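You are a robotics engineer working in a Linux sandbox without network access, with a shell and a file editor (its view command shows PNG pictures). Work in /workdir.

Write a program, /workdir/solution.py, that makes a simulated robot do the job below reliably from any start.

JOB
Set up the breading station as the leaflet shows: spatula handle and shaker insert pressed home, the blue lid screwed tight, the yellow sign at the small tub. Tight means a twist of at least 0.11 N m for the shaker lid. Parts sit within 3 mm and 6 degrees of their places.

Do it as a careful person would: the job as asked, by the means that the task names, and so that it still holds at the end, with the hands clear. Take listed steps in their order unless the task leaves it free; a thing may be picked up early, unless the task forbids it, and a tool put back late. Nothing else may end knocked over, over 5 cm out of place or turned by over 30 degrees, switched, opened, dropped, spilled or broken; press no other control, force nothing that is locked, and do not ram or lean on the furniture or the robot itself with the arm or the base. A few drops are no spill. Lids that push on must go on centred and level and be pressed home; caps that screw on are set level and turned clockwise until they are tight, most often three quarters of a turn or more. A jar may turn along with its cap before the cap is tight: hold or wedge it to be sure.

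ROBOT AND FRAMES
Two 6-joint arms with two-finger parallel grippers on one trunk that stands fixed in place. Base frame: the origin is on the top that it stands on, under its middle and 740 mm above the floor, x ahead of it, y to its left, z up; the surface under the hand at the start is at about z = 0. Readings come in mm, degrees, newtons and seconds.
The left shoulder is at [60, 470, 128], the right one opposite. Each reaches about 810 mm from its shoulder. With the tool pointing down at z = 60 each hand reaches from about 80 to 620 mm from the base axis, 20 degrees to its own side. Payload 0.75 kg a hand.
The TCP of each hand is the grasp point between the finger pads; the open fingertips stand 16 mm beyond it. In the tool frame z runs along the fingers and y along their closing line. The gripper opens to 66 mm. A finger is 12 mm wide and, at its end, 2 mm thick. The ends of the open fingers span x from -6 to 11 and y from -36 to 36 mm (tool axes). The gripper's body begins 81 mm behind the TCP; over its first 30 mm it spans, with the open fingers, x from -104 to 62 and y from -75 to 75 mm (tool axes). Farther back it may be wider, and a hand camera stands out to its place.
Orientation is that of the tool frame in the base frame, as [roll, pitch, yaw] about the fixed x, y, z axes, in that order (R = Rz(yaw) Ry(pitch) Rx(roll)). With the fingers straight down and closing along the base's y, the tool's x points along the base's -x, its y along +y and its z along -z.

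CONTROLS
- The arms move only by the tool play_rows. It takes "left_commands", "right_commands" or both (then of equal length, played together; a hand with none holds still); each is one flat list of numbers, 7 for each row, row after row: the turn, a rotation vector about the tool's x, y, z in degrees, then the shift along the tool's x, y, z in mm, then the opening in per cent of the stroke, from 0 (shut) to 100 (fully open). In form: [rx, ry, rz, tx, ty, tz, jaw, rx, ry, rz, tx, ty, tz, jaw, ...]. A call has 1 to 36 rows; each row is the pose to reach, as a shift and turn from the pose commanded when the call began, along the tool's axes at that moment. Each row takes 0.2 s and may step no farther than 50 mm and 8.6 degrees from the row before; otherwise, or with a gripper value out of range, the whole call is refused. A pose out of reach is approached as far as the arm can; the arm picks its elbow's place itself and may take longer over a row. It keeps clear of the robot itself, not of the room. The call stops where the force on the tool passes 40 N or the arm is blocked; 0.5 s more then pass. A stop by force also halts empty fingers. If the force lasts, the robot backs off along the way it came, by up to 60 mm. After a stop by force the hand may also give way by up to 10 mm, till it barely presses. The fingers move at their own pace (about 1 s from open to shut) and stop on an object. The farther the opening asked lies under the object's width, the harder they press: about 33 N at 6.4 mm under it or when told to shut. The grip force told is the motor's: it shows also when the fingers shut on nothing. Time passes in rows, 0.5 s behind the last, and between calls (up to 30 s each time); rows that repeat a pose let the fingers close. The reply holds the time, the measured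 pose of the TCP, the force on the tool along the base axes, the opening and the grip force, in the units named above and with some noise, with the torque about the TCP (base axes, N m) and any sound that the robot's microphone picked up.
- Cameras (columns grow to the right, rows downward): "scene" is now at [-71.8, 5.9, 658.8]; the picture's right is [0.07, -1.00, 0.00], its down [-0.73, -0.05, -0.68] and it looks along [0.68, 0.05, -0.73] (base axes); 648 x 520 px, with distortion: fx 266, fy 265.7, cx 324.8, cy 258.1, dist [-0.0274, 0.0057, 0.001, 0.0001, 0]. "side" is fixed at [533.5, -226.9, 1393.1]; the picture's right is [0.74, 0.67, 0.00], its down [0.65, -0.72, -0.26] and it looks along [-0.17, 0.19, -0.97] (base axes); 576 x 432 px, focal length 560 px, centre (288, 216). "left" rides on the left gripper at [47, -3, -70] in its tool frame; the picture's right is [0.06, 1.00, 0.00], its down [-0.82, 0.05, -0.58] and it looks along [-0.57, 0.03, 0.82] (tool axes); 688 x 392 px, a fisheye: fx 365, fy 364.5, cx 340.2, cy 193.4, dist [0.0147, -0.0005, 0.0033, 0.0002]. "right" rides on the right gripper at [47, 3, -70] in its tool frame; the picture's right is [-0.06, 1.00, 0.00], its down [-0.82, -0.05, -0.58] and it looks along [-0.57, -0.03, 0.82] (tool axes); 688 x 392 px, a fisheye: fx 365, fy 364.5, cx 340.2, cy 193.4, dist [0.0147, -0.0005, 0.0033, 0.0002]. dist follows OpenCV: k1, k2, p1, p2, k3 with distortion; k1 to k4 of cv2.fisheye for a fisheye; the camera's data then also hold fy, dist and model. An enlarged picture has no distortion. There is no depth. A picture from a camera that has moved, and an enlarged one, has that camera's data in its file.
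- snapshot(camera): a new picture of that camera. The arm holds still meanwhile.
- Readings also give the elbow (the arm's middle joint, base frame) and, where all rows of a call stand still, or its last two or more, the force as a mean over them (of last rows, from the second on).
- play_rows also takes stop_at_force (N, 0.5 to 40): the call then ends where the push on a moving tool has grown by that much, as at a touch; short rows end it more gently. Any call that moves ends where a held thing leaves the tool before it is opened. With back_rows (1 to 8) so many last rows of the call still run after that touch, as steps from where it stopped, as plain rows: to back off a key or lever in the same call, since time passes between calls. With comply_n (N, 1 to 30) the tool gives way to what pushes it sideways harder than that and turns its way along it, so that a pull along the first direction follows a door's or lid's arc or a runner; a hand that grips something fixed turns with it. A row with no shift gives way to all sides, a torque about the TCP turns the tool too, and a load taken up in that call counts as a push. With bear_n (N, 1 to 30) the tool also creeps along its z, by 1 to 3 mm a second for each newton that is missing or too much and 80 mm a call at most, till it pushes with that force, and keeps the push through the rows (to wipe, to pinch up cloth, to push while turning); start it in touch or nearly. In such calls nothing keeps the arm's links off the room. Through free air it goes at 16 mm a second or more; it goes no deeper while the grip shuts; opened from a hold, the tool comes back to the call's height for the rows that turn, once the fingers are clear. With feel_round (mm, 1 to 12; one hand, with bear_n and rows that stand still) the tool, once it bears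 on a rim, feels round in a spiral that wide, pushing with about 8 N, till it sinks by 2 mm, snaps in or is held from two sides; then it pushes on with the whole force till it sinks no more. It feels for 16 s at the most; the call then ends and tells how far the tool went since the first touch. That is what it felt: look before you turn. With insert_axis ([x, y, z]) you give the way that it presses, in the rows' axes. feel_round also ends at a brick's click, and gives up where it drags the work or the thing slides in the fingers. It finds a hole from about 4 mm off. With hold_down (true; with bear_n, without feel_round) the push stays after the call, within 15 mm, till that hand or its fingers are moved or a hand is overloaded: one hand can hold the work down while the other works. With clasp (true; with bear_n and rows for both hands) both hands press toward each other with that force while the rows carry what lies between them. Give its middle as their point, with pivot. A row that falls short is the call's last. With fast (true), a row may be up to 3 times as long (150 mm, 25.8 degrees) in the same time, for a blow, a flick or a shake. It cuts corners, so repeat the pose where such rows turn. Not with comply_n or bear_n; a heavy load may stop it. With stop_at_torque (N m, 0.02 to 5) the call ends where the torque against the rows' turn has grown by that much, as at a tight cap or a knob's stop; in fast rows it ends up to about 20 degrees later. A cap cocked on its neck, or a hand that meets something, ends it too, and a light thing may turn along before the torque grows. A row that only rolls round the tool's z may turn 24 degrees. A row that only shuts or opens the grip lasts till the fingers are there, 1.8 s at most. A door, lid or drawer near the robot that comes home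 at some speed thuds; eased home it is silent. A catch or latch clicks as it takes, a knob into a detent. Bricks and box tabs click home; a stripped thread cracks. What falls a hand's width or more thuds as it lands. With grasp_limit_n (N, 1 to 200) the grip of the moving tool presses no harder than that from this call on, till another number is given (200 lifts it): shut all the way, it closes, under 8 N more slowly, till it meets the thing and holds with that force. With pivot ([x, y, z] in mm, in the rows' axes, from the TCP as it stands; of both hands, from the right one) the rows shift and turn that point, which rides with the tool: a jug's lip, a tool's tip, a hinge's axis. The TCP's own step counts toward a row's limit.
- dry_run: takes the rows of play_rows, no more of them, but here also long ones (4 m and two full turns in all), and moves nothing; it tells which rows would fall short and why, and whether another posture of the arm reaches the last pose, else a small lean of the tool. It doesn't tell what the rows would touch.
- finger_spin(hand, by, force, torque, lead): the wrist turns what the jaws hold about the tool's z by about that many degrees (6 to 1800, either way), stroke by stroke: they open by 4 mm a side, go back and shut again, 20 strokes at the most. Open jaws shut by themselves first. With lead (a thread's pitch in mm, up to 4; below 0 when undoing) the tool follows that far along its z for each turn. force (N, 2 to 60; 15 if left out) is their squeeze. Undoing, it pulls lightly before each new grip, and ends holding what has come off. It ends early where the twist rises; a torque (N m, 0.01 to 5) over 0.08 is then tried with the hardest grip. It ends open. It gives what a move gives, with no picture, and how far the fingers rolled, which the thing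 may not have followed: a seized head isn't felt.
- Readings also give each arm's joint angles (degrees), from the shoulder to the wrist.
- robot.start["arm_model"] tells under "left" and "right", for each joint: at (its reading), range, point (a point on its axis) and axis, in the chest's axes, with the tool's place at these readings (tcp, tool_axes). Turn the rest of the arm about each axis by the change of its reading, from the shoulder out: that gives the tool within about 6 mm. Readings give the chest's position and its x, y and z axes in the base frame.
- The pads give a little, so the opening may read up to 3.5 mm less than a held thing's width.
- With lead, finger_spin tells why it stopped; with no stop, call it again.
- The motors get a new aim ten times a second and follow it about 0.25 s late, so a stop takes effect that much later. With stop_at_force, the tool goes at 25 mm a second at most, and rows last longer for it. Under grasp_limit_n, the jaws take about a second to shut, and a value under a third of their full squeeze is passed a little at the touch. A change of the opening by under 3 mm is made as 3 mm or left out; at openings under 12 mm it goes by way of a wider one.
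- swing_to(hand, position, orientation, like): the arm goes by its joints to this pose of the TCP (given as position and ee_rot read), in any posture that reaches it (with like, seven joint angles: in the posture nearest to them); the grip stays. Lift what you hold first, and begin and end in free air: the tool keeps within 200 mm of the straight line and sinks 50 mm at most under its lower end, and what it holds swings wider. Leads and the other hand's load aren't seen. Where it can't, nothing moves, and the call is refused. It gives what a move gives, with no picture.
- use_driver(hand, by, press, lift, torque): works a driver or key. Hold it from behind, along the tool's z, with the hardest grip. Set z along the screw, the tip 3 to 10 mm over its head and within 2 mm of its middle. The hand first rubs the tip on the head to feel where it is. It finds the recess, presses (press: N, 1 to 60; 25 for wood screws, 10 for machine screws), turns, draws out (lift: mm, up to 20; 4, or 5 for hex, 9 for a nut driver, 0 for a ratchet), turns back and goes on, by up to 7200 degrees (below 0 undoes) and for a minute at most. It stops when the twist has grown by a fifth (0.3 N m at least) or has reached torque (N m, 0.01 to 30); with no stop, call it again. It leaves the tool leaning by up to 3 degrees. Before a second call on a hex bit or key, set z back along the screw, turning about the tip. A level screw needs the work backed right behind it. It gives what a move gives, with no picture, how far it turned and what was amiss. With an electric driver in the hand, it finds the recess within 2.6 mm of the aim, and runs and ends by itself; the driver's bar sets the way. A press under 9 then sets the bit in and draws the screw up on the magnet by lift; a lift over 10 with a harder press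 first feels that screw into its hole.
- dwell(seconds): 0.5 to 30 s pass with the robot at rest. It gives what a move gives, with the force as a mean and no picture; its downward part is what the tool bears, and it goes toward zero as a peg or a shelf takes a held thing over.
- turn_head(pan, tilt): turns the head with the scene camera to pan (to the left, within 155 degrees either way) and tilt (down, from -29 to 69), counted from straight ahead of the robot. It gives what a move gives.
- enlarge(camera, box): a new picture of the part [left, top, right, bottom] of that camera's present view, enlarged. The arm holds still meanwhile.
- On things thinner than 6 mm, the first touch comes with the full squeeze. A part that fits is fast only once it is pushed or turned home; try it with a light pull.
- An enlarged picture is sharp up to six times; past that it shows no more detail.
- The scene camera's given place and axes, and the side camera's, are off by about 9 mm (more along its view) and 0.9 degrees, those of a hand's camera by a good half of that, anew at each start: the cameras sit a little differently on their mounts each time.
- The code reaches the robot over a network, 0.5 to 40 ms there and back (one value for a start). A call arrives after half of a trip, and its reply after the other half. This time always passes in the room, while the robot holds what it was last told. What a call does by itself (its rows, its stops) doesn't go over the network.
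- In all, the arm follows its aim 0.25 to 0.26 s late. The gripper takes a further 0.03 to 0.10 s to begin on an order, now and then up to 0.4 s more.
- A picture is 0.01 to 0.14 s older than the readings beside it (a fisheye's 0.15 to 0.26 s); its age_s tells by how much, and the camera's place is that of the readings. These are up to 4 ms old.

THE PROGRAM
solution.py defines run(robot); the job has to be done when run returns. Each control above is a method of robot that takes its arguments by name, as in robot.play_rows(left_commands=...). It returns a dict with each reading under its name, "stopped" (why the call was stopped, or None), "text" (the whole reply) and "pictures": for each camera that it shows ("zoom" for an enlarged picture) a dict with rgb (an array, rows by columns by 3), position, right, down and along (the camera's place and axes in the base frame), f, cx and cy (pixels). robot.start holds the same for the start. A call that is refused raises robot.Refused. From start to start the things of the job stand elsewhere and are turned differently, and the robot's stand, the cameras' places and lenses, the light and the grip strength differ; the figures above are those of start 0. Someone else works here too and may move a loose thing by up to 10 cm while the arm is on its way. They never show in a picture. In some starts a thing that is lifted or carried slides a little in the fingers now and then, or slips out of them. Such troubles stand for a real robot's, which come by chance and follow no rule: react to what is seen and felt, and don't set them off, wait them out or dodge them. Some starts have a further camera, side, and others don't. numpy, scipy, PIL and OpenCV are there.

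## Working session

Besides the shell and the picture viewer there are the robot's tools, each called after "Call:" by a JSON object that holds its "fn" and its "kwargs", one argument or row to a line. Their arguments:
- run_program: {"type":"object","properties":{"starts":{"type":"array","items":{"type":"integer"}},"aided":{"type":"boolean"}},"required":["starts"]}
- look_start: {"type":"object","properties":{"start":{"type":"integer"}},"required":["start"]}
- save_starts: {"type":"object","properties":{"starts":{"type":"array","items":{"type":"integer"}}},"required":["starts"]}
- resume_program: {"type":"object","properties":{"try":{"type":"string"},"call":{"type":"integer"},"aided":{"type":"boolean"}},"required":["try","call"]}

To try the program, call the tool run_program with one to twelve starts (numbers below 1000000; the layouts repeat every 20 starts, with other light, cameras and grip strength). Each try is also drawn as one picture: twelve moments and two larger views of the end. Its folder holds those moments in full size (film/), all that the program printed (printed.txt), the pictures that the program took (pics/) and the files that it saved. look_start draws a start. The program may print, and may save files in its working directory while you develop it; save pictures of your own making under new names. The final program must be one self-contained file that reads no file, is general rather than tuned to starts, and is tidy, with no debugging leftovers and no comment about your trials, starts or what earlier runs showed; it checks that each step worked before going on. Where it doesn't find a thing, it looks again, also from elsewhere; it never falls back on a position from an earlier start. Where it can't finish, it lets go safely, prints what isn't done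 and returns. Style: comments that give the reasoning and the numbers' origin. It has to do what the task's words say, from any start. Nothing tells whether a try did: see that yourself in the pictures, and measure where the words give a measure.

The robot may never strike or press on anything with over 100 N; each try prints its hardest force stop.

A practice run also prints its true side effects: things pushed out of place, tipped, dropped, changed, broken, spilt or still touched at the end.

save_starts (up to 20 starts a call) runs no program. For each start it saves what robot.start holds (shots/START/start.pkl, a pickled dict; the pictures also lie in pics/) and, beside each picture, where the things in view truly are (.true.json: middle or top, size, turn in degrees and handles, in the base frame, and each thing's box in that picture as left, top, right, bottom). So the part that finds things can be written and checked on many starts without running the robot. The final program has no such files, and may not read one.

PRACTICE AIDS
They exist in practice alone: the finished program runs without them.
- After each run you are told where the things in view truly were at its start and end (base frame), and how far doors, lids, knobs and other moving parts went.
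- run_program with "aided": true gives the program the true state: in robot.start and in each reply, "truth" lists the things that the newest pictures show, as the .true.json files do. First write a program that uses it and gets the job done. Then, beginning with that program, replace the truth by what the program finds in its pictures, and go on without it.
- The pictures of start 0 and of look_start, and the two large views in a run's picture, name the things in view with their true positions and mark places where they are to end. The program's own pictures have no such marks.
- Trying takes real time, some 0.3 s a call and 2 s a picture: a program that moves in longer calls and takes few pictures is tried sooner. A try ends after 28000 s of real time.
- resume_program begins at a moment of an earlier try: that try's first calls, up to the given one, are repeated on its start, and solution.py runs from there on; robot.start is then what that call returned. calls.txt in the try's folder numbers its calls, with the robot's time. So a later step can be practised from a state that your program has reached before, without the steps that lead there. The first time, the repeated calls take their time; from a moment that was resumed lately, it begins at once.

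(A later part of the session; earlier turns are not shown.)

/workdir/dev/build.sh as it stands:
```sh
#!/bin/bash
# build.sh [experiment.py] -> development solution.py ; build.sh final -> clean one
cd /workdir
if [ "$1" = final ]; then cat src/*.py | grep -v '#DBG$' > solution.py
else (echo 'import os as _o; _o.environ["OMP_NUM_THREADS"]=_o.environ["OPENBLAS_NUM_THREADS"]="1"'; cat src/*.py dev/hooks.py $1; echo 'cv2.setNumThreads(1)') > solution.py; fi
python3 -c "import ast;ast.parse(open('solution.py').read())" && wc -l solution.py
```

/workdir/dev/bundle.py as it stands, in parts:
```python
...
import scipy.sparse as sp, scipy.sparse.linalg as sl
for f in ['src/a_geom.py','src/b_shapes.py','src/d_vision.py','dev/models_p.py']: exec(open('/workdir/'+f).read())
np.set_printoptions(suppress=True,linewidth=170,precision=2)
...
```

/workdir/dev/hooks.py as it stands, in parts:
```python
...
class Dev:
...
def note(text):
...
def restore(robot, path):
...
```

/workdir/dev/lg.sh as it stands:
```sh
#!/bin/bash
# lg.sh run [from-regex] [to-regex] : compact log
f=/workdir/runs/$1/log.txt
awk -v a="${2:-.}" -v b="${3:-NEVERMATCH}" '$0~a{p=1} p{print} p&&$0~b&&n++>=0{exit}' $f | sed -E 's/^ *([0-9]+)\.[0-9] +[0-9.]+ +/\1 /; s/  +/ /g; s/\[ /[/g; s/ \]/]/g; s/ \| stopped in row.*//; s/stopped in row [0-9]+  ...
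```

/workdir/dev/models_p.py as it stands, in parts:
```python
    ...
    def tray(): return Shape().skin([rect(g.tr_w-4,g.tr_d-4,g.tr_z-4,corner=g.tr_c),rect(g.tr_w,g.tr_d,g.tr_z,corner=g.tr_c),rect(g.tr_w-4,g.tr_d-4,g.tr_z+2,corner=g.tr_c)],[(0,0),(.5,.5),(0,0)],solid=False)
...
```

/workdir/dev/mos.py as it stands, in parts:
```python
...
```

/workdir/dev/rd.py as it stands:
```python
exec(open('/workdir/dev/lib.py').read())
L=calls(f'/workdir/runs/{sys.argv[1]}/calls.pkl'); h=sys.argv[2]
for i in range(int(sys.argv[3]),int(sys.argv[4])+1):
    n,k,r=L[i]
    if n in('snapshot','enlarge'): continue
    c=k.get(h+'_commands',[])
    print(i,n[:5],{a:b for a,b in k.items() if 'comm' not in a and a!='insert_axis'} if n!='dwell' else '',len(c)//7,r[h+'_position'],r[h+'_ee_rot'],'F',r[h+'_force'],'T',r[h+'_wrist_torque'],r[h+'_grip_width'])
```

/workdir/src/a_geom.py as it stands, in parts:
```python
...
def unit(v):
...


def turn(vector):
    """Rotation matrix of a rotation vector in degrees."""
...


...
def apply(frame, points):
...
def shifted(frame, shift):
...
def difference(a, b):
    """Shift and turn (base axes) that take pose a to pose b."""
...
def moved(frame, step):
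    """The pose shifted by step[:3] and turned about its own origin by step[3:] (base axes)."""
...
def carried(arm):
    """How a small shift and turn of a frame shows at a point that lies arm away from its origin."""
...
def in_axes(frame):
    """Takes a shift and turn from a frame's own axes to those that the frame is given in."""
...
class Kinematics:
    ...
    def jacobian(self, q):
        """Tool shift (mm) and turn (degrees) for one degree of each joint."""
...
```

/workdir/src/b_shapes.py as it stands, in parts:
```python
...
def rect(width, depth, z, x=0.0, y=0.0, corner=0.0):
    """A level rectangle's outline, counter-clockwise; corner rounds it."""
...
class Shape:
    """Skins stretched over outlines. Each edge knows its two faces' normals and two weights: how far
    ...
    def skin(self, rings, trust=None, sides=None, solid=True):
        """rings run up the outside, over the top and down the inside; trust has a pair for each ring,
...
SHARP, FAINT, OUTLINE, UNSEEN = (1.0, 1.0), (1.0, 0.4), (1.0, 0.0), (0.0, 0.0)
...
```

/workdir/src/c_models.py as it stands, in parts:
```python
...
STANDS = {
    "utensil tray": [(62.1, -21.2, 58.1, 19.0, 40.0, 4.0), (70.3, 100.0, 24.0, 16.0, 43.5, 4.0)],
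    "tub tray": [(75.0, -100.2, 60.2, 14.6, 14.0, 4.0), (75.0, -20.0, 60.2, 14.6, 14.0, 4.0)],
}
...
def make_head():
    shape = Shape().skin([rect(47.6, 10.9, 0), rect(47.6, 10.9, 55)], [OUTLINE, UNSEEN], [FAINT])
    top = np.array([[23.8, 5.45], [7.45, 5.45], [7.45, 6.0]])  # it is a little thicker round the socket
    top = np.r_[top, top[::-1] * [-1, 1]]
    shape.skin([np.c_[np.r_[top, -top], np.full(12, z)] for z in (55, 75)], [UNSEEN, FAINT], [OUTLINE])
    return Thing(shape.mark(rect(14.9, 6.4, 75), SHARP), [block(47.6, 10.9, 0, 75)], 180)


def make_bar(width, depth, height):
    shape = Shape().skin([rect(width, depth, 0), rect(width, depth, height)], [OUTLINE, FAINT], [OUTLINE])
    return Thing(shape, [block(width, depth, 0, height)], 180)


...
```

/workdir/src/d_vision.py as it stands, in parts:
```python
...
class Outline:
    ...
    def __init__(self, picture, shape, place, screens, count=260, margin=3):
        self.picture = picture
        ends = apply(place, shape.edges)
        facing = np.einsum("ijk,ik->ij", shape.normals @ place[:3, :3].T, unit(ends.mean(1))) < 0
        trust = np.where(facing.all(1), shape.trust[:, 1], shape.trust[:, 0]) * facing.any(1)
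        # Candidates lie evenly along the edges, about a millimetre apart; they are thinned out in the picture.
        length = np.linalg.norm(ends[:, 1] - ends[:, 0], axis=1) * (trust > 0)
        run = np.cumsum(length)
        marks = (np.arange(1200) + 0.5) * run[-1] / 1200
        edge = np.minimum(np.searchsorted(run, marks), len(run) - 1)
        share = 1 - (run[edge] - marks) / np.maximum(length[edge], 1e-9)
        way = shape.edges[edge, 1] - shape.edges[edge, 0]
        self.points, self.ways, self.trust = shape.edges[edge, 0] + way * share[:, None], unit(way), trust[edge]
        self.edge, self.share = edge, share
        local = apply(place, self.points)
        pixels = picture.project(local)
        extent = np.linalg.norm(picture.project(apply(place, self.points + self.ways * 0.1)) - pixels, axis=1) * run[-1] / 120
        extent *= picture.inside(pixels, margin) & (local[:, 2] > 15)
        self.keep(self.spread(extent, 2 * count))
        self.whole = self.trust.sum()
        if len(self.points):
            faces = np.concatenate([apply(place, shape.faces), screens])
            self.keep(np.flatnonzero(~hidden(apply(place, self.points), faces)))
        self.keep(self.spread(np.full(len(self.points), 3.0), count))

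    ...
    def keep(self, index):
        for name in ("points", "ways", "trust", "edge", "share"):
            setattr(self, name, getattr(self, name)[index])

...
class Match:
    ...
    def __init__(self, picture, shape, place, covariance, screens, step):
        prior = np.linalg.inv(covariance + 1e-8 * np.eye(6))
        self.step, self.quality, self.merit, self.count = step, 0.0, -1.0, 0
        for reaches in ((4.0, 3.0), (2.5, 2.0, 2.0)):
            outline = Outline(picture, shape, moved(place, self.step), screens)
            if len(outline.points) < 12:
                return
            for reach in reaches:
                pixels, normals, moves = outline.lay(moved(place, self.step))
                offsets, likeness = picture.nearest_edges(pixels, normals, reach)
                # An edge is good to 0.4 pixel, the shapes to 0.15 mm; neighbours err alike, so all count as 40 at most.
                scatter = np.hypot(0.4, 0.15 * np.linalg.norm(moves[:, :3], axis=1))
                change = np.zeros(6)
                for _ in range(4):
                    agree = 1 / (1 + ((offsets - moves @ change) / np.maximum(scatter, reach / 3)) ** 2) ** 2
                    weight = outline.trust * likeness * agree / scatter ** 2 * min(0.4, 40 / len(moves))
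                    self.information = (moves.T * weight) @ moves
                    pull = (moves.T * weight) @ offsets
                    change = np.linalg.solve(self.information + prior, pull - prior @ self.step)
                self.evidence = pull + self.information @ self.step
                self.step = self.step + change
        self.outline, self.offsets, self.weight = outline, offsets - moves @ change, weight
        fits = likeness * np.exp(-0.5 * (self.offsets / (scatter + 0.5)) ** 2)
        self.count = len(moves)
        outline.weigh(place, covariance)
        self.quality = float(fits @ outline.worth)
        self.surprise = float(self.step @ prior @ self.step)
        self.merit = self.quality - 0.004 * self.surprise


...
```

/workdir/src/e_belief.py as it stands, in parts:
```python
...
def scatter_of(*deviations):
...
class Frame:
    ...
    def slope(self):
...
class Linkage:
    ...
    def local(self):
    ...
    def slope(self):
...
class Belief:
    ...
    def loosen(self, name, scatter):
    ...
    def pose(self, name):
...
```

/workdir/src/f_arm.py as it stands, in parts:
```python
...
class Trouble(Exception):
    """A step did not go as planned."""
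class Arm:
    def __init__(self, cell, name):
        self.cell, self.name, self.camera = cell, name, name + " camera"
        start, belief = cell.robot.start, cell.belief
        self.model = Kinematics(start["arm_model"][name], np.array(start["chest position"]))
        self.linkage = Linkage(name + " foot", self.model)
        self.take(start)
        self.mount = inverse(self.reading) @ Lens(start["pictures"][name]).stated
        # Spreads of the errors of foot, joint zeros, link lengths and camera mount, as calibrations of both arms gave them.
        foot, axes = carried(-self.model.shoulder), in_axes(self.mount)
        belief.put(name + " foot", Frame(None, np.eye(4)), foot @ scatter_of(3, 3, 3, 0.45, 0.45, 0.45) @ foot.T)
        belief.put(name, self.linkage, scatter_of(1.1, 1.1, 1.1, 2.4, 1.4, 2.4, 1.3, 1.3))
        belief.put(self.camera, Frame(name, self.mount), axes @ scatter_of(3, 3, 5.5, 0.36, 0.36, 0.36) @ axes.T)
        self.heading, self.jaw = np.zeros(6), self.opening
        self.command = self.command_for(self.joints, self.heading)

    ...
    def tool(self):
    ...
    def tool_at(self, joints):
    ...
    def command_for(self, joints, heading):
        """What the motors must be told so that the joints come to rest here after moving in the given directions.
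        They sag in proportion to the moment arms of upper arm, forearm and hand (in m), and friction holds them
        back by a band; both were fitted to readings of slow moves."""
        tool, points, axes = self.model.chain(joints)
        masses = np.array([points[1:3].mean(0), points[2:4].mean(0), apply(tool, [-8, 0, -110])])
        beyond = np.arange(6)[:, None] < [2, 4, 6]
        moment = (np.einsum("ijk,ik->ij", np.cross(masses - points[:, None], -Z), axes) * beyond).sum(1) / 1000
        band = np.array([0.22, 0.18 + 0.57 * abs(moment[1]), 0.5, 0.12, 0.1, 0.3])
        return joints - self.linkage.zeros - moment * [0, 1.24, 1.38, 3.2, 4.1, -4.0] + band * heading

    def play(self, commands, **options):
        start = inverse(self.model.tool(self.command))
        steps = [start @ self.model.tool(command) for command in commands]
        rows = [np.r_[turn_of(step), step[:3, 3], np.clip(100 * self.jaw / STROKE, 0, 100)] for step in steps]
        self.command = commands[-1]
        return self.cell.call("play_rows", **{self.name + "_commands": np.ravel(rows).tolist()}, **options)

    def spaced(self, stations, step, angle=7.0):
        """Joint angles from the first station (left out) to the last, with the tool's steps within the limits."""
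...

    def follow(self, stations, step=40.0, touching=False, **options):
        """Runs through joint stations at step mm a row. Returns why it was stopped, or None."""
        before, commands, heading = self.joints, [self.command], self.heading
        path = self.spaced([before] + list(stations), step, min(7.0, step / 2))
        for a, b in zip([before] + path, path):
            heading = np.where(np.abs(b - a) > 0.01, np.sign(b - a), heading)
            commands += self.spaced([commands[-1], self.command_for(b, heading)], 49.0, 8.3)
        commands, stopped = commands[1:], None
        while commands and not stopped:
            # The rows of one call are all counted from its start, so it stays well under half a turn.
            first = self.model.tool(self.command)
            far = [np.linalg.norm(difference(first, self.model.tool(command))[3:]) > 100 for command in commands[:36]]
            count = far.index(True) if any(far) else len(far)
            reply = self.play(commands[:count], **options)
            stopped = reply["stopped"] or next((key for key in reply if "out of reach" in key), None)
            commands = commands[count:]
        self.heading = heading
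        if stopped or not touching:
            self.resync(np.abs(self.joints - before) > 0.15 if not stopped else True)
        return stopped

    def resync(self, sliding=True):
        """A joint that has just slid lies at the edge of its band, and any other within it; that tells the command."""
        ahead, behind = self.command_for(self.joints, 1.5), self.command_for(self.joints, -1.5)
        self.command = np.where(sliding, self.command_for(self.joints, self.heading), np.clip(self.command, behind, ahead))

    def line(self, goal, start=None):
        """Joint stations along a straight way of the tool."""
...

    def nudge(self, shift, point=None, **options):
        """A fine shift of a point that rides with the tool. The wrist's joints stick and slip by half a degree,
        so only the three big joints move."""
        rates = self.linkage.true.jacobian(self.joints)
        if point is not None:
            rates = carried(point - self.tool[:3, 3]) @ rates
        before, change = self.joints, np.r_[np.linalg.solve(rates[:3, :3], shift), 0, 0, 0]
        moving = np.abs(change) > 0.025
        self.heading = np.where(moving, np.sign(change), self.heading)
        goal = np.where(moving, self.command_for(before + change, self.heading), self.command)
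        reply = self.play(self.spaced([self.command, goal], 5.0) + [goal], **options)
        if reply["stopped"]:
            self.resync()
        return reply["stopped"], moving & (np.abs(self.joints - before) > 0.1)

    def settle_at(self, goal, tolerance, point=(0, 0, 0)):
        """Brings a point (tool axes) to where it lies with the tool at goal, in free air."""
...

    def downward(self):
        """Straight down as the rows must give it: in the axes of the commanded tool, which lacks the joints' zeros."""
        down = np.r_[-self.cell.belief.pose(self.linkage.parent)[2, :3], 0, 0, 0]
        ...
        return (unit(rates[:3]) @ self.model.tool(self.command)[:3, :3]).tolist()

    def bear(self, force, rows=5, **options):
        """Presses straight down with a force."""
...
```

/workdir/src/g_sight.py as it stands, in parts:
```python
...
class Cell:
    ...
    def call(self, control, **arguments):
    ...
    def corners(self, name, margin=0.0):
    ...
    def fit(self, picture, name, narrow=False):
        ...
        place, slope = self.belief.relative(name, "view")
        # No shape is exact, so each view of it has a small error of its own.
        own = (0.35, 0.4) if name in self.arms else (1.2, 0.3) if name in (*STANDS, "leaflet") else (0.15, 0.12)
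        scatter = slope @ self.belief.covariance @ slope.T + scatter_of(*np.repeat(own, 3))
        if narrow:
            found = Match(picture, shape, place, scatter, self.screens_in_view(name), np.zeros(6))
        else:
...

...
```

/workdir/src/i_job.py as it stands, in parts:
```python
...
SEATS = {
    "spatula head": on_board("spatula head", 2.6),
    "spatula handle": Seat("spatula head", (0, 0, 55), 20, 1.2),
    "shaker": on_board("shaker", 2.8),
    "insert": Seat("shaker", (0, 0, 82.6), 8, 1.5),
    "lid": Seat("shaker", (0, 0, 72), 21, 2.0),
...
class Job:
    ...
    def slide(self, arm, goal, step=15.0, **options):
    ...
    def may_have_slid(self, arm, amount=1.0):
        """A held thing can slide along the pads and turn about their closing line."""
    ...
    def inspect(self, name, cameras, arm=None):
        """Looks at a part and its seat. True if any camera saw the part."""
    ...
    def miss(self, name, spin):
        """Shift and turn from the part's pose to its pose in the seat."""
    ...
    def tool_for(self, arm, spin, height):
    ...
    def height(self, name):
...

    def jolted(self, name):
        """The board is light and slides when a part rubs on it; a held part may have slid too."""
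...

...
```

```bash
cd /workdir
cat > dev/sub.py <<'E'
def sub(f,a,b,n=1):
    f='/workdir/'+f; s=open(f).read(); assert a in s,(f,a); open(f,'w').write(s.replace(a,b,n))
def cut(f,a,b,new):
    f='/workdir/'+f; s=open(f).read(); i=s.index(a); j=s.index(b,i) if b else len(s); open(f,'w').write(s[:i]+new+s[j:])
E
python3 - <<'E'
exec(open('/workdir/dev/sub.py').read())
sub('src/c_models.py','''    shape = Shape().skin([rect(width, depth, 0), rect(width, depth, height)], [OUTLINE, FAINT], [OUTLINE])''',
'''    shape = Shape().skin([rect(width, depth, z, corner=0.8) for z in (0, height)], [OUTLINE, FAINT], [OUTLINE])''')
cut('src/g_sight.py','''        # No shape is exact''','''        if narrow:''','''        # No shape is exact, so each view of it has a small error of its own; a slim thing's turn is the least sure.
        shift, least = (0.35, 0.4) if name in self.arms else (1.2, 0.3) if name in (*STANDS, "leaflet") else (0.15, 0.12)
        size = np.ptp(shape.edges.reshape(-1, 3), axis=0)
        turns = np.maximum(np.degrees(0.6 / np.maximum(np.roll(size, 1), np.roll(size, 2))), least)
        own = in_axes(place) @ scatter_of(shift, shift, shift, *turns) @ in_axes(place).T
        scatter = slope @ self.belief.covariance @ slope.T + own
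''')
sub('src/i_job.py','''    def jolted(self''','''    def track_board(self):
        """The board is light and slides when a part rubs on it."""
        self.belief.loosen("board", scatter_of(6, 6, 0, 0, 0, 2))
        return self.cell.look("scene", ["board"], self.cell.corners("board", 15))["board"]

    def jolted(self''')
E
cat > exp/e3.py <<'E'
def experiment(robot):
    job, ex = restore(robot, '/workdir/runs/012_start9/cp_lined_up_spatula_head.pkl')
    arm = job.arms['right']; name = arm.load; spin = ex['spin']; cams = ex['cameras'][1:]; seat = SEATS[name]; b = job.belief
    def rep(t): note(f"@ {t}: {job.miss(name, spin).round(1)} F {last()}")
    def last(): return ''
    def look():
        job.track_board(); job.may_have_slid(arm); job.inspect(name, cams, arm)
    def up():
        c = arm.command.copy()
        arm.follow(arm.line(shifted(arm.tool, Z * (seat.depth + 14 - job.height(name)))), 8.0, touching=True)
        note(f"@ cmd error {(arm.command_for(arm.joints, arm.heading) - arm.command).round(2)}")
        arm.resync(); look()
        job.slide(arm, job.tool_for(arm, spin, seat.depth + 4), 8.0)
        arm.settle_at(job.tool_for(arm, spin, seat.depth + 4), 0.9, b.frames[name].local[:3, 3]); rep('hover')
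    def guided():
        for k in range(9):
            h = job.height(name)
            if h < 1: break
            step = min(9, h + 1.5)
            arm.follow(arm.line(job.tool_for(arm, spin, h - step)), 5.0, touching=True); rep('  step')
            if h - job.height(name) < step - 4: rep('  blocked'); break
            arm.resync()
    def comply():
        arm.play([arm.command] * 25, bear_n=6, insert_axis=arm.downward(), comply_n=1.5); rep('  bore')
        arm.bear(1, comply_n=1.5)
    def plain():
        arm.play([arm.command] * 20, bear_n=6, insert_axis=arm.downward()); rep('  bore')
        arm.bear(1, comply_n=1.5)
    def feel():
        arm.play([arm.command] * 5, bear_n=12, insert_axis=arm.downward(), feel_round=2)
        arm.command = arm.linkage.reading.copy()
    for k in range(3):
        for f in (guided, comply, plain, feel):
            b0, t0 = b.pose('board'), Dev.now
            f(); rep(f.__name__); t = Dev.now - t0; look()
            note(f"@ ===== {f.__name__} {t:.0f}s {job.miss(name, spin).round(1)} board {difference(b0, b.pose('board'))[[0, 1, 5]].round(1)}")
            up()
E
dev/build.sh exp/e3.py
```

```text
1898 solution.py
```

Call:
{"fn": "resume_program", "kwargs": {
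  "try": "012_start9",
  "call": 72
}}

```text
start 9: the program ran to its end; ended at 354 s after 176 calls; force stops 0; side effects: breading head is still touched; picture: runs/013_start9/film.png
truly, at the start (base frame, mm): breading board middle [373.0, -33.0, 27.0], turned -90.0 degrees; small breading tub middle [242.0, 334.0, 26.0], turned -75.0 degrees; mayo sign middle [264.0, 216.0, 25.0], turned -75.0 degrees; large breading tub middle [404.0, 369.0, 29.0], turned -75.0 degrees; crumbs sign middle [341.0, 237.0, 25.0], turned -75.0 degrees; crumb sifter middle [432.0, -290.0, 33.0], turned -83.0 degrees; spatula head middle [340.0, -409.0, 42.0], turned -83.0 degrees; herb shaker middle [310.0, -284.0, 50.0], turned -83.0 degrees; spatula handle middle [462.0, -402.0, 89.0], turned -83.0 degrees; shaker insert middle [228.0, -299.0, 10.0], turned -83.0 degrees; shaker lid middle [246.0, -398.0, 17.0], turned -83.0 degrees; tub tray middle [341.0, 315.0, 7.0], turned -75.0 degrees; utensil tray middle [353.0, -345.0, 22.0], turned -83.0 degrees
truly, at the end (base frame, mm): breading board middle [358.0, -57.0, 27.0], turned -91.0 degrees; small breading tub middle [242.0, 334.0, 26.0], turned -75.0 degrees; mayo sign middle [264.0, 216.0, 25.0], turned -75.0 degrees; large breading tub middle [404.0, 369.0, 29.0], turned -75.0 degrees; crumbs sign middle [341.0, 237.0, 25.0], turned -75.0 degrees; crumb sifter middle [432.0, -294.0, 33.0], turned -84.0 degrees; spatula head middle [442.0, 22.0, 95.0], turned -91.0 degrees; herb shaker middle [310.0, -287.0, 50.0], turned -84.0 degrees; spatula handle middle [461.0, -406.0, 89.0], turned -84.0 degrees; shaker insert middle [228.0, -301.0, 10.0], turned -84.0 degrees; shaker lid middle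 [245.0, -399.0, 17.0], turned -84.0 degrees; breading station leaflet middle [634.0, -24.0, 133.0], turned -90.0 degrees; tub tray middle [341.0, 315.0, 7.0], turned -75.0 degrees; utensil tray middle [352.0, -348.0, 22.0], turned -84.0 degrees
cpu 44 pictures 103
```

```bash
cd /workdir && dev/lg.sh 013_start9 | grep '@\|Error' | cut -d' ' -f3-
```

```text
step: [-0.1 -0.3 -39.5 -0.2 -0.2 0.1] F 
blocked: [-0.1 -0.3 -39.5 -0.2 -0.2 0.1] F 
guided: [-0.1 -0.3 -39.5 -0.2 -0.2 0.1] F 
===== guided 1s [2. -1.7 -39.5 -0.1 -1.7 0.1] board [0.3 0.1 -0.2]
cmd error [0.17 0.02 -0.09 -0.45 -0. 0.75]
hover: [-0.4 0.3 -45.6 -0.2 0.4 -0.2] F 
bore: [-0.3 -3.9 -14.3 -0.9 0.9 -0.] F 
comply: [-0.2 -3.8 -13.9 -0.9 0.8 -0.] F 
===== comply 7s [-0.5 -4.8 -14.5 -0.9 0.7 0.7] board [-0.1 0. 0.]
cmd error [-0.23 0.54 -0.1 -0.54 0.55 0.41]
hover: [-0.1 -1.2 -48.2 -0.3 0.1 -0.2] F 
bore: [-2.4 -5.1 -20.7 -2.1 1.9 -0.] F 
plain: [-1.9 -5. -18.8 -2. 1.8 -0.] F 
===== plain 6s [-2.3 -5.4 -18.9 -2.1 2.1 0.5] board [0.1 -0. -0.]
cmd error [0.03 1.88 0.65 -0.62 -0.29 0.37]
hover: [-1.6 -0.6 -47.5 -0.1 0.3 0.2] F 
feel: [-2.2 -7. 0.6 -2.7 1.7 -0.7] F 
===== feel 21s [-0.6 -6. -0.2 -0.7 1.2 -0.6] board [0.7 0. -0.1]
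cmd error [0.2 0.54 0.89 -0.82 -0.92 0.37]
hover: [-0.5 0.6 -45.9 0.2 0.3 -0.3] F 
step: [1.1 -0.4 -39.6 -0.3 -0.1 -0.2] F 
step: [1.7 -3.5 -34.8 -0.4 0.1 0.3] F 
blocked: [1.7 -3.5 -34.8 -0.4 0.1 0.3] F 
guided: [1.7 -3.5 -34.8 -0.4 0.1 0.3] F 
===== guided 2s [2. -4. -34.1 -0.6 0.1 0.4] board [0.1 -0. 0.]
cmd error [0.03 0.23 0.3 0.07 -0.23 0.02]
hover: [-0.5 0.6 -45.5 0.1 -0.4 0.1] F 
bore: [-1.5 -5.7 0.2 -0.7 0.4 0.2] F 
comply: [-1.4 -5.5 0.2 -0.6 0.2 0.3] F 
===== comply 7s [-0.5 -6.1 -0.5 0.2 -0.2 0.3] board [0.3 -0.1 -0.]
cmd error [0.17 0.4 1.04 -0.94 -0.31 -0.08]
hover: [0.3 0.3 -45.3 0.2 -0. -0.4] F 
bore: [-0.3 -3.8 -34.1 -0.9 0.2 -0.1] F 
plain: [1.2 -3.7 -28.8 -0.6 -0. 0.] F 
===== plain 6s [1.2 -4. -28.2 -0.8 0.1 0.1] board [0.1 -0. 0.]
cmd error [-0.29 0.29 0.49 0.03 0.07 -0.32]
hover: [-0.8 -0.5 -48.9 0. 0.6 -0.1] F 
feel: [-2.6 -5.7 0.5 -1. 2.6 -0.] F 
===== feel 12s [-1.6 -5. -0. -0.2 1.9 0.] board [0.2 0.1 -0.1]
cmd error [0.04 0.26 -0.23 -0.35 0.22 -0.13]
hover: [-0.1 -0.2 -46.2 -0.1 0.2 0.] F 
step: [0.6 -0.2 -39.2 -0.3 -0.2 0.3] F 
step: [0.5 -1.7 -35.6 -0.6 -0.3 0.2] F 
blocked: [0.5 -1.7 -35.6 -0.6 -0.3 0.2] F 
guided: [0.5 -1.7 -35.6 -0.6 -0.3 0.2] F 
===== guided 2s [0.3 -2.6 -35.4 -0.7 -0.1 0.2] board [0. 0. -0.]
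cmd error [-0.1 0.24 -0.41 -0.43 0.24 0.56]
hover: [0.5 1.6 -43.9 0.2 -0.4 0.] F 
bore: [-0.6 -3.9 -15.5 -1.4 1.3 0.4] F 
comply: [-0.5 -3.8 -15. -1.4 1.3 0.4] F 
===== comply 7s [-0.7 -4.4 -14.8 -1.6 1.5 0.5] board [0.1 -0.1 -0.]
cmd error [-0.08 2.13 -0.08 -0.25 0.4 -0.33]
hover: [-0.7 -0.9 -49.3 -0.2 0.3 -0.] F 
bore: [-1.9 -3.7 -11.1 -0.7 0.7 0.2] F 
plain: [-1.8 -3.6 -10.6 -0.6 0.7 0.3] F 
===== plain 6s [-1. -4. -10.3 -0.4 0.6 0.1] board [0.4 -0.2 -0.1]
cmd error [-0.15 0.46 0.76 -0.14 0.16 -0.38]
hover: [-0.3 0.2 -45.5 0.2 0.3 0.2] F 
feel: [-1.2 -5.4 1.2 -2.4 2. 1.] F 
===== feel 23s [-1.4 -4.4 -0.1 -0.3 1.7 0.8] board [-0.4 -0.7 0.]
cmd error [0.05 0.63 0.1 -1.21 0.61 0.12]
hover: [0.4 0.2 -45.8 0.1 -0. -0.] F 
```

```bash
cd /workdir && dev/lg.sh 013_start9 '===== plain' '===== guided' | cut -c1-150 | grep -v settle | head -60
```

```text
141 @ ===== plain 6s [-2.3 -5.4 -18.9 -2.1 2.1 0.5] board [0.1 -0. -0.]
145 #35 r 6 F[2.0, 2.2, -5.1] T[0.03, -0.05, 0.09] w10.9 
145 @ cmd error [0.03 1.88 0.65 -0.62 -0.29 0.37]
146 picture 47 scene f 1189
146 board: q 0.82 n 260 sur 1 step [-2.2 -4.1 -0.] [0. 0.1 -0.3]
146 picture 48 right f 365
146 board: not in view
146 spatula head: q 0.89 n 182 sur 1 step [-0. 1.4 0.5] [1.7 -0.3 0.5]
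146 picture 49 left f 1469
146 board: q 0.67 n 260 sur 0 step [-0.2 0. 0.1] [0. 0. -0.]
146 spatula head: q 0.66 n 260 sur 2 step [-0. -1.1 -0.3] [-1.3 0.4 -1.]
146 STATE spatula head vs board sd [0.88 0.33 0.26 0.3 0.48 0.47]; slid [-4.4 -0.1 5.8 2. -0.9 1.]; truth-est [-5.8 -5.6 14.2] yaw -1 tilt 5/1 age 45
149 #40 r 3 F[0.2, 2.5, -7.2] T[0.05, -0.05, -0.07] w10.9 
150 #41 r 3 F[11.6, 10.5, -3.5] T[0.03, 0.01, 0.17] w10.9 
152 #42 r 4 F[-11.0, -9.9, 1.7] T[-0.08, 0.05, 0.05] w10.9 
153 #43 r 4 F[7.6, 5.7, -4.7] T[0.09, -0.06, -0.09] w10.9 
154 #44 r 4 F[-8.2, -8.3, 1.6] T[-0.1, 0.08, 0.11] w10.9 
154 @ hover: [-1.6 -0.6 -47.5 -0.1 0.3 0.2] F 
175 #45 r 5 {'bear_n': 12, 'feel_round': 2} F[-5.3, -2.0, 11.3] T[0.04, 0.0, -0.22] w10.9 went: [-0.8, -0.8, -0.7]
175 @ feel: [-2.2 -7. 0.6 -2.7 1.7 -0.7] F 
176 picture 50 scene f 1187
176 board: q 0.83 n 260 sur 0 step [0.6 -0. 0.] [0. 0. -0.1]
176 picture 51 right f 365
176 board: q 0.62 n 143 sur 2 step [0.8 -0. -0.4] [-0.1 -0.1 -0.1]
176 spatula head: q 0.86 n 156 sur 2 step [-0.8 -0.1 1.1] [-0.9 0.2 0.4]
176 picture 52 left f 1479
176 board: q 0.63 n 260 sur 1 step [-0.5 0.1 0.2] [0. -0.1 0.1]
176 spatula head: q 0.57 n 260 sur 6 step [0.7 -0.9 -0.2] [-1.1 0.7 -1.1]
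176 STATE spatula head vs board sd [0.61 0.27 0.24 0.31 0.46 0.47]; slid [-4.4 0.3 4.5 1.9 1.1 1.4]; truth-est [-4.8 -5.7 44.3] yaw -3 tilt 5/1 age 75
176 @ ===== feel 21s [-0.6 -6. -0.2 -0.7 1.2 -0.6] board [0.7 0. -0.1]
180 #50 r 9 F[-0.9, 0.7, -7.0] T[0.09, -0.05, -0.12] w10.9 
180 @ cmd error [0.2 0.54 0.89 -0.82 -0.92 0.37]
181 picture 53 scene f 1188
181 board: q 0.83 n 260 sur 1 step [-1.9 -3.2 -0.] [0. 0.1 -0.4]
181 picture 54 right f 365
181 board: not in view
181 spatula head: q 0.84 n 190 sur 1 step [-0.2 -0.5 -0.1] [0.2 -0.1 0.7]
181 picture 55 left f 1426
181 board: q 0.63 n 260 sur 0 step [-0.2 -0.1 0.2] [0. 0. 0.]
181 spatula head: q 0.66 n 260 sur 3 step [0.5 -1.6 -0.4] [-0.7 0. -1.]
181 STATE spatula head vs board sd [0.63 0.31 0.29 0.29 0.6 0.46]; slid [-3.1 0.3 3.2 1.9 1.8 1.3]; truth-est [-5.5 -5.9 2.3] yaw -3 tilt 5/2 age 80
184 #55 r 1 F[12.1, 11.0, -2.4] T[-0.08, -0.07, -0.09] w10.9 
185 #56 r 4 F[-0.3, 0.2, -4.5] T[-0.09, -0.04, -0.13] w10.9 
187 #57 r 6 F[-8.6, -7.1, 1.6] T[-0.03, -0.01, -0.07] w10.9 
189 #58 r 4 F[11.4, 10.4, -3.4] T[0.04, -0.07, -0.08] w10.9 
190 #59 r 4 F[-10.0, -7.6, 1.2] T[-0.1, -0.15, 0.0] w10.9 
190 @ hover: [-0.5 0.6 -45.9 0.2 0.3 -0.3] F 
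191 #60 r 2 F[2.0, 1.6, 5.0] T[-0.1, 0.06, 0.1] w10.9 
191 @ step: [1.1 -0.4 -39.6 -0.3 -0.1 -0.2] F 
192 #61 r 2 F[1.2, 2.1, 6.7] T[-0.02, 0.12, 0.16] w10.9 
192 @ step: [1.7 -3.5 -34.8 -0.4 0.1 0.3] F 
192 @ blocked: [1.7 -3.5 -34.8 -0.4 0.1 0.3] F 
192 @ guided: [1.7 -3.5 -34.8 -0.4 0.1 0.3] F 
193 picture 56 scene f 1186
193 board: q 0.84 n 260 sur 0 step [0.1 -0. -0.] [0. 0. -0.]
193 picture 57 right f 365
193 board: not in view
193 spatula head: q 0.85 n 188 sur 1 step [-0. 1.4 0.5] [1.4 -0.1 0.6]
193 picture 58 left f 1488
193 board: q 0.64 n 260 sur 0 step [-0.3 -0. 0.1] [0. 0. -0.]
```

```bash
cd /workdir && python3 dev/mos.py 4 0.6 runs/013_start9/over/0{50,51,52,55,53,54,58,46}*.jpg
```

```text
(no output)
```

View /workdir/m0.png

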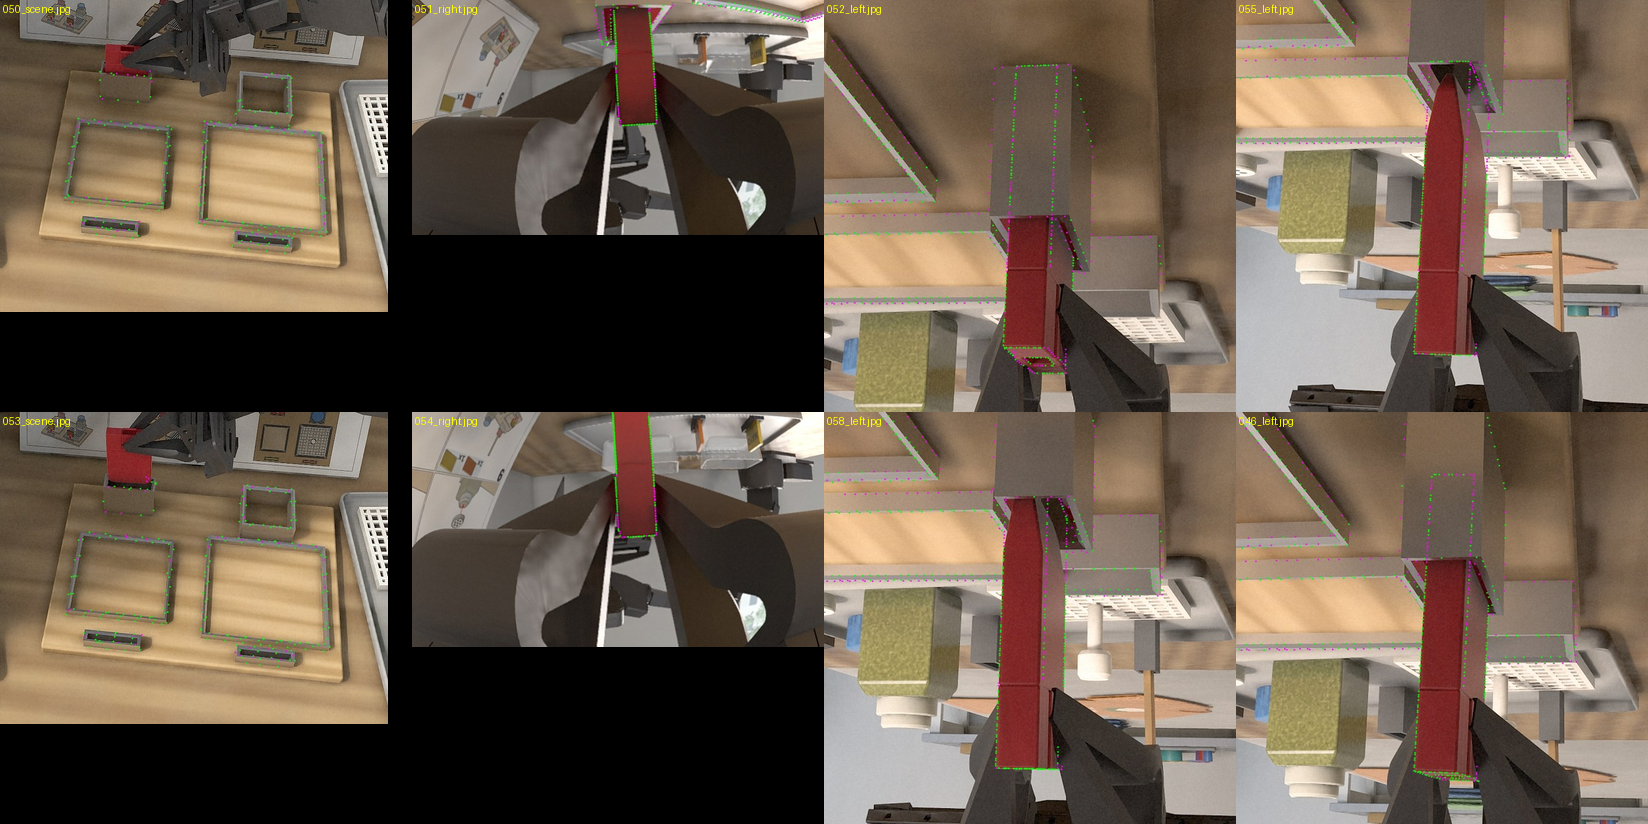

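```bash
cd /workdir && python3 - <<'E'
import cv2,numpy as np,glob
def c(f,x,y,s,k):
    im=cv2.imread(f)[y:y+s,x:x+s]; im=cv2.resize((255*(im/255.)**.6).astype(np.uint8),None,fx=k,fy=k,interpolation=cv2.INTER_CUBIC)
    for t in range(0,s,20):
        cv2.line(im,(t*k,0),(t*k,6),(0,255,255)); cv2.line(im,(0,t*k),(6,t*k),(0,255,255)); cv2.putText(im,str(x+t),(t*k,16),0,.35,(0,255,255)); cv2.putText(im,str(y+t),(8,t*k+4),0,.35,(0,255,255))
    return im
f=sorted(glob.glob('runs/012_start17/raw/0[23]*_left.jpg')); print(f)
a=[c('runs/013_start9/raw/055_left.jpg',260,90,200,3),c(f[2],190,70,200,3)]
cv2.imwrite('m0.png',np.hstack(a))
E
```

```text
['runs/012_start17/raw/022_left.jpg', 'runs/012_start17/raw/025_left.jpg', 'runs/012_start17/raw/028_left.jpg', 'runs/012_start17/raw/031_left.jpg', 'runs/012_start17/raw/034_left.jpg', 'runs/012_start17/raw/037_left.jpg']
```

View /workdir/m0.png

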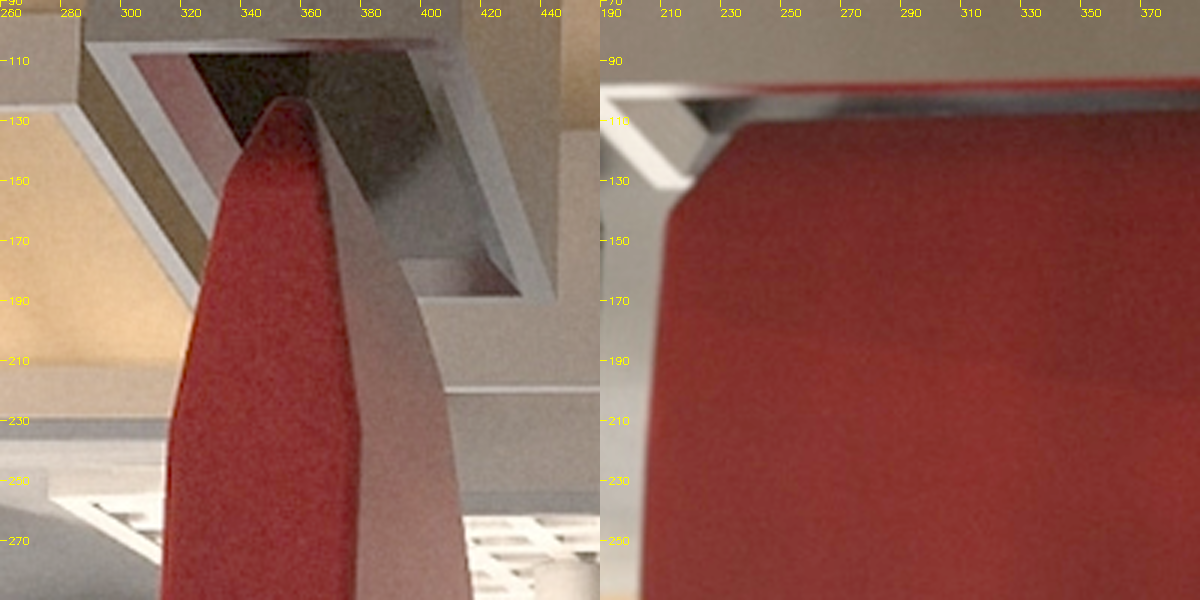

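```bash
cd /workdir && python3 - <<'E'
exec(open('/workdir/dev/sub.py').read())
sub('src/c_models.py','''    shape = Shape().skin([rect(47.6, 10.9, 0), rect(47.6, 10.9, 55)], [OUTLINE, UNSEEN], [FAINT])''',
'''    blade = [rect(39.6, 2.4, 0), rect(47.6, 5.9, 4.6), rect(47.6, 10.9, 18.5), rect(47.6, 10.9, 55)]
    shape = Shape().skin(blade, [OUTLINE] * 3 + [UNSEEN], [OUTLINE, FAINT, FAINT])''')
sub('src/d_vision.py','''        self.edge, self.share = edge, share
''','''        self.outward = unit(shape.normals[edge].sum(1))
''')
sub('src/d_vision.py','''        self.whole = self.trust.sum()
''','')
sub('src/d_vision.py','''("points", "ways", "trust", "edge", "share")''','''("points", "ways", "trust", "outward")''')
cut('src/d_vision.py','''                change = np.zeros(6)
''','''        fits = likeness''','''                # The shape may be 0.35 mm thicker or thinner along each axis, which must not pass for distance or turn.
                swell = 0.35 * (moves[:, :3] @ moved(place, self.step)[:3, :3]) * outline.outward
                left = offsets
                for _ in range(4):
                    agree = 1 / (1 + (left / np.maximum(scatter, reach / 3)) ** 2) ** 2
                    weight = outline.trust * likeness * agree / scatter ** 2 * min(0.4, 40 / len(moves))
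                    swelling = np.linalg.solve((swell.T * weight) @ swell + np.eye(3), swell.T * weight)
                    weighed = moves.T * weight - (moves.T * weight) @ swell @ swelling
                    self.information, pull = weighed @ moves, weighed @ offsets
                    change = np.linalg.solve(self.information + prior, pull - prior @ self.step)
                    left = offsets - moves @ change
                    left = left - swell @ (swelling @ left)
                self.evidence = pull + self.information @ self.step
                self.step = self.step + change
        self.outline, self.offsets, self.weight = outline, left, weight
''')
sub('src/g_sight.py','''        size = np.ptp(shape.edges.reshape(-1, 3), axis=0)
        turns = np.maximum(np.degrees(0.6 / np.maximum(np.roll(size, 1), np.roll(size, 2))), least)
        own = in_axes(place) @ scatter_of(shift, shift, shift, *turns) @ in_axes(place).T
        scatter = slope @ self.belief.covariance @ slope.T + own
''','''        scatter = slope @ self.belief.covariance @ slope.T + scatter_of(*np.repeat(own, 3))
''')
sub('src/g_sight.py','''shift, least = (0.35''','''own = (0.35''')
sub('src/g_sight.py','''of its own; a slim thing's turn is the least sure.''','''of its own.''')
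# arm: band learning, resets
sub('src/f_arm.py','''        self.heading, self.jaw = np.zeros(6), self.opening
''','''        self.heading, self.friction, self.jaw = np.zeros(6), np.zeros(6), self.opening
''')
sub('src/f_arm.py','''0.5, 0.12, 0.1, 0.3])
''','''0.5, 0.12, 0.1, 0.3]) + self.friction
''')
sub('src/f_arm.py','''        self.command = commands[-1]
        return self.cell.call("play_rows", **{self.name + "_commands": np.ravel(rows).tolist()}, **options)
''','''        reply = self.cell.call("play_rows", **{self.name + "_commands": np.ravel(rows).tolist()}, **options)
        reply["stopped"] = reply["stopped"] or next((key for key in reply if "out of reach" in key), None)
        self.command = self.linkage.reading if reply["stopped"] else commands[-1]
        return reply
''')
cut('src/f_arm.py','''    def follow(''','''    def resync''','''    def follow(self, stations, step=40.0, touching=False, **options):
        """Runs through joint stations at step mm a row. Returns why it was stopped, or None."""
        path = self.spaced([self.joints] + list(stations), step, min(7.0, step / 2))
        while path:
            # The rows of one call are all counted from its start, so an error in the command grows with the way.
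            before, start, commands = self.joints, self.tool, [self.command]
            at = before
            while path and len(commands) < 25 and np.linalg.norm(difference(start, self.tool_at(at))[3:]) < 90:
                self.heading = np.where(np.abs(path[0] - at) > 0.01, np.sign(path[0] - at), self.heading)
                at = path.pop(0)
                commands += self.spaced([commands[-1], self.command_for(at, self.heading)], 49.0, 8.3)
            stopped = self.play(commands[1:], **options)["stopped"]
            note(f"         lag {difference(self.tool_at(at), self.tool).round(1)}")  #DBG
            if stopped:
                return stopped
            if not touching:
                self.resync(np.abs(self.joints - before) > 0.15)
        return None

''')
cut('src/f_arm.py','''    def nudge(''','''    def downward''','''    def nudge(self, shift, point):
        """A fine shift, in free air, of a point that rides with the tool. The wrist's joints stick and slip by half a
        degree, so only the three big joints move. Where one turns back, the miss tells its true friction."""
        rates = carried(point - self.tool[:3, 3]) @ self.linkage.true.jacobian(self.joints)
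        before, change = self.joints, np.r_[np.linalg.solve(rates[:3, :3], shift), 0, 0, 0]
        moving = np.abs(change) > 0.04
        goal = np.where(moving, self.command_for(before + change, np.sign(change)), self.command)
        if self.play(self.spaced([self.command, goal], 5.0) + [goal])["stopped"]:
            raise Trouble(f"the {self.name} hand met something")
        went = (self.joints - before) * np.sign(change)
        note(f"         nudge {change[:3].round(2)} went {went[:3].round(2)} rev {(moving & (np.sign(change) != self.heading))[:3].astype(int)} fr {self.friction[:3].round(2)}")  #DBG
        short = np.where(moving & (np.sign(change) != self.heading), np.abs(change) - went, 0)
        friction = np.clip(self.friction + 0.3 * short, -0.2, 0.25)
        self.command, self.friction = self.command + (friction - self.friction) * self.heading, friction
        sliding = moving & (went > 0.07)
        self.heading = np.where(sliding, np.sign(change), self.heading)
        self.resync(sliding)

    def settle_at(self, goal, tolerance, point=(0, 0, 0)):
        """Brings a point (tool axes) to where it lies with the tool at goal; its height matters a third as much."""
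        for _ in range(6):
            at = apply(self.tool, point)
            miss = apply(goal, point) - at
            note(f"      settle {self.name} {miss.round(1)} turn {difference(self.tool, goal)[3:].round(1)}")  #DBG
            if np.linalg.norm(miss * [1, 1, 1 / 3]) < tolerance:
                break
            self.nudge(0.85 * miss, at)

''')
sub('src/f_arm.py','''        self.resync()
        return reply
''','''        return reply
''')
s=open('exp/e3.py').read()
s=s.replace("cams = ex['cameras'][1:]","cams = ex['cameras']").replace("        arm.command = arm.linkage.reading.copy()\n","        if not r['stopped']: arm.bear(1, comply_n=1.5); arm.resync()\n").replace("        arm.play([arm.command] * 5, bear_n=12","        r = arm.play([arm.command] * 5, bear_n=12")
s=s.replace("arm.bear(1, comply_n=1.5)\n","arm.bear(1, comply_n=1.5); arm.resync()\n")
open('exp/e3.py','w').write(s)
E
dev/build.sh exp/e3.py
```

```text
1899 solution.py
```

Call:
{"fn": "resume_program", "kwargs": {
  "try": "012_start9",
  "call": 72
}}

```text
start 9: the program ran to its end; ended at 360 s after 210 calls; force stops 0; side effects: breading head is still touched; breading head does not stay where it was left; picture: runs/014_start9/film.png
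truly, at the start (base frame, mm): breading board middle [373.0, -33.0, 27.0], turned -90.0 degrees; small breading tub middle [242.0, 334.0, 26.0], turned -75.0 degrees; mayo sign middle [264.0, 216.0, 25.0], turned -75.0 degrees; large breading tub middle [404.0, 369.0, 29.0], turned -75.0 degrees; crumbs sign middle [341.0, 237.0, 25.0], turned -75.0 degrees; crumb sifter middle [432.0, -290.0, 33.0], turned -83.0 degrees; spatula head middle [340.0, -409.0, 42.0], turned -83.0 degrees; herb shaker middle [310.0, -284.0, 50.0], turned -83.0 degrees; spatula handle middle [462.0, -402.0, 89.0], turned -83.0 degrees; shaker insert middle [228.0, -299.0, 10.0], turned -83.0 degrees; shaker lid middle [246.0, -398.0, 17.0], turned -83.0 degrees; tub tray middle [341.0, 315.0, 7.0], turned -75.0 degrees; utensil tray middle [353.0, -345.0, 22.0], turned -83.0 degrees
truly, at the end (base frame, mm): breading board middle [359.0, -48.0, 27.0], turned -92.0 degrees; small breading tub middle [242.0, 334.0, 26.0], turned -75.0 degrees; mayo sign middle [264.0, 216.0, 25.0], turned -75.0 degrees; large breading tub middle [404.0, 369.0, 29.0], turned -75.0 degrees; crumbs sign middle [341.0, 237.0, 25.0], turned -75.0 degrees; crumb sifter middle [432.0, -290.0, 33.0], turned -83.0 degrees; spatula head middle [444.0, 34.0, 95.0], turned -93.0 degrees; herb shaker middle [310.0, -284.0, 50.0], turned -83.0 degrees; spatula handle middle [462.0, -402.0, 89.0], turned -83.0 degrees; shaker insert middle [228.0, -299.0, 10.0], turned -83.0 degrees; shaker lid middle [246.0, -398.0, 17.0], turned -83.0 degrees; breading station leaflet middle [634.0, -24.0, 133.0], turned -90.0 degrees; tub tray middle [341.0, 315.0, 7.0], turned -75.0 degrees; utensil tray middle [353.0, -345.0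, 22.0], turned -83.0 degrees
cpu 58 pictures 127
```

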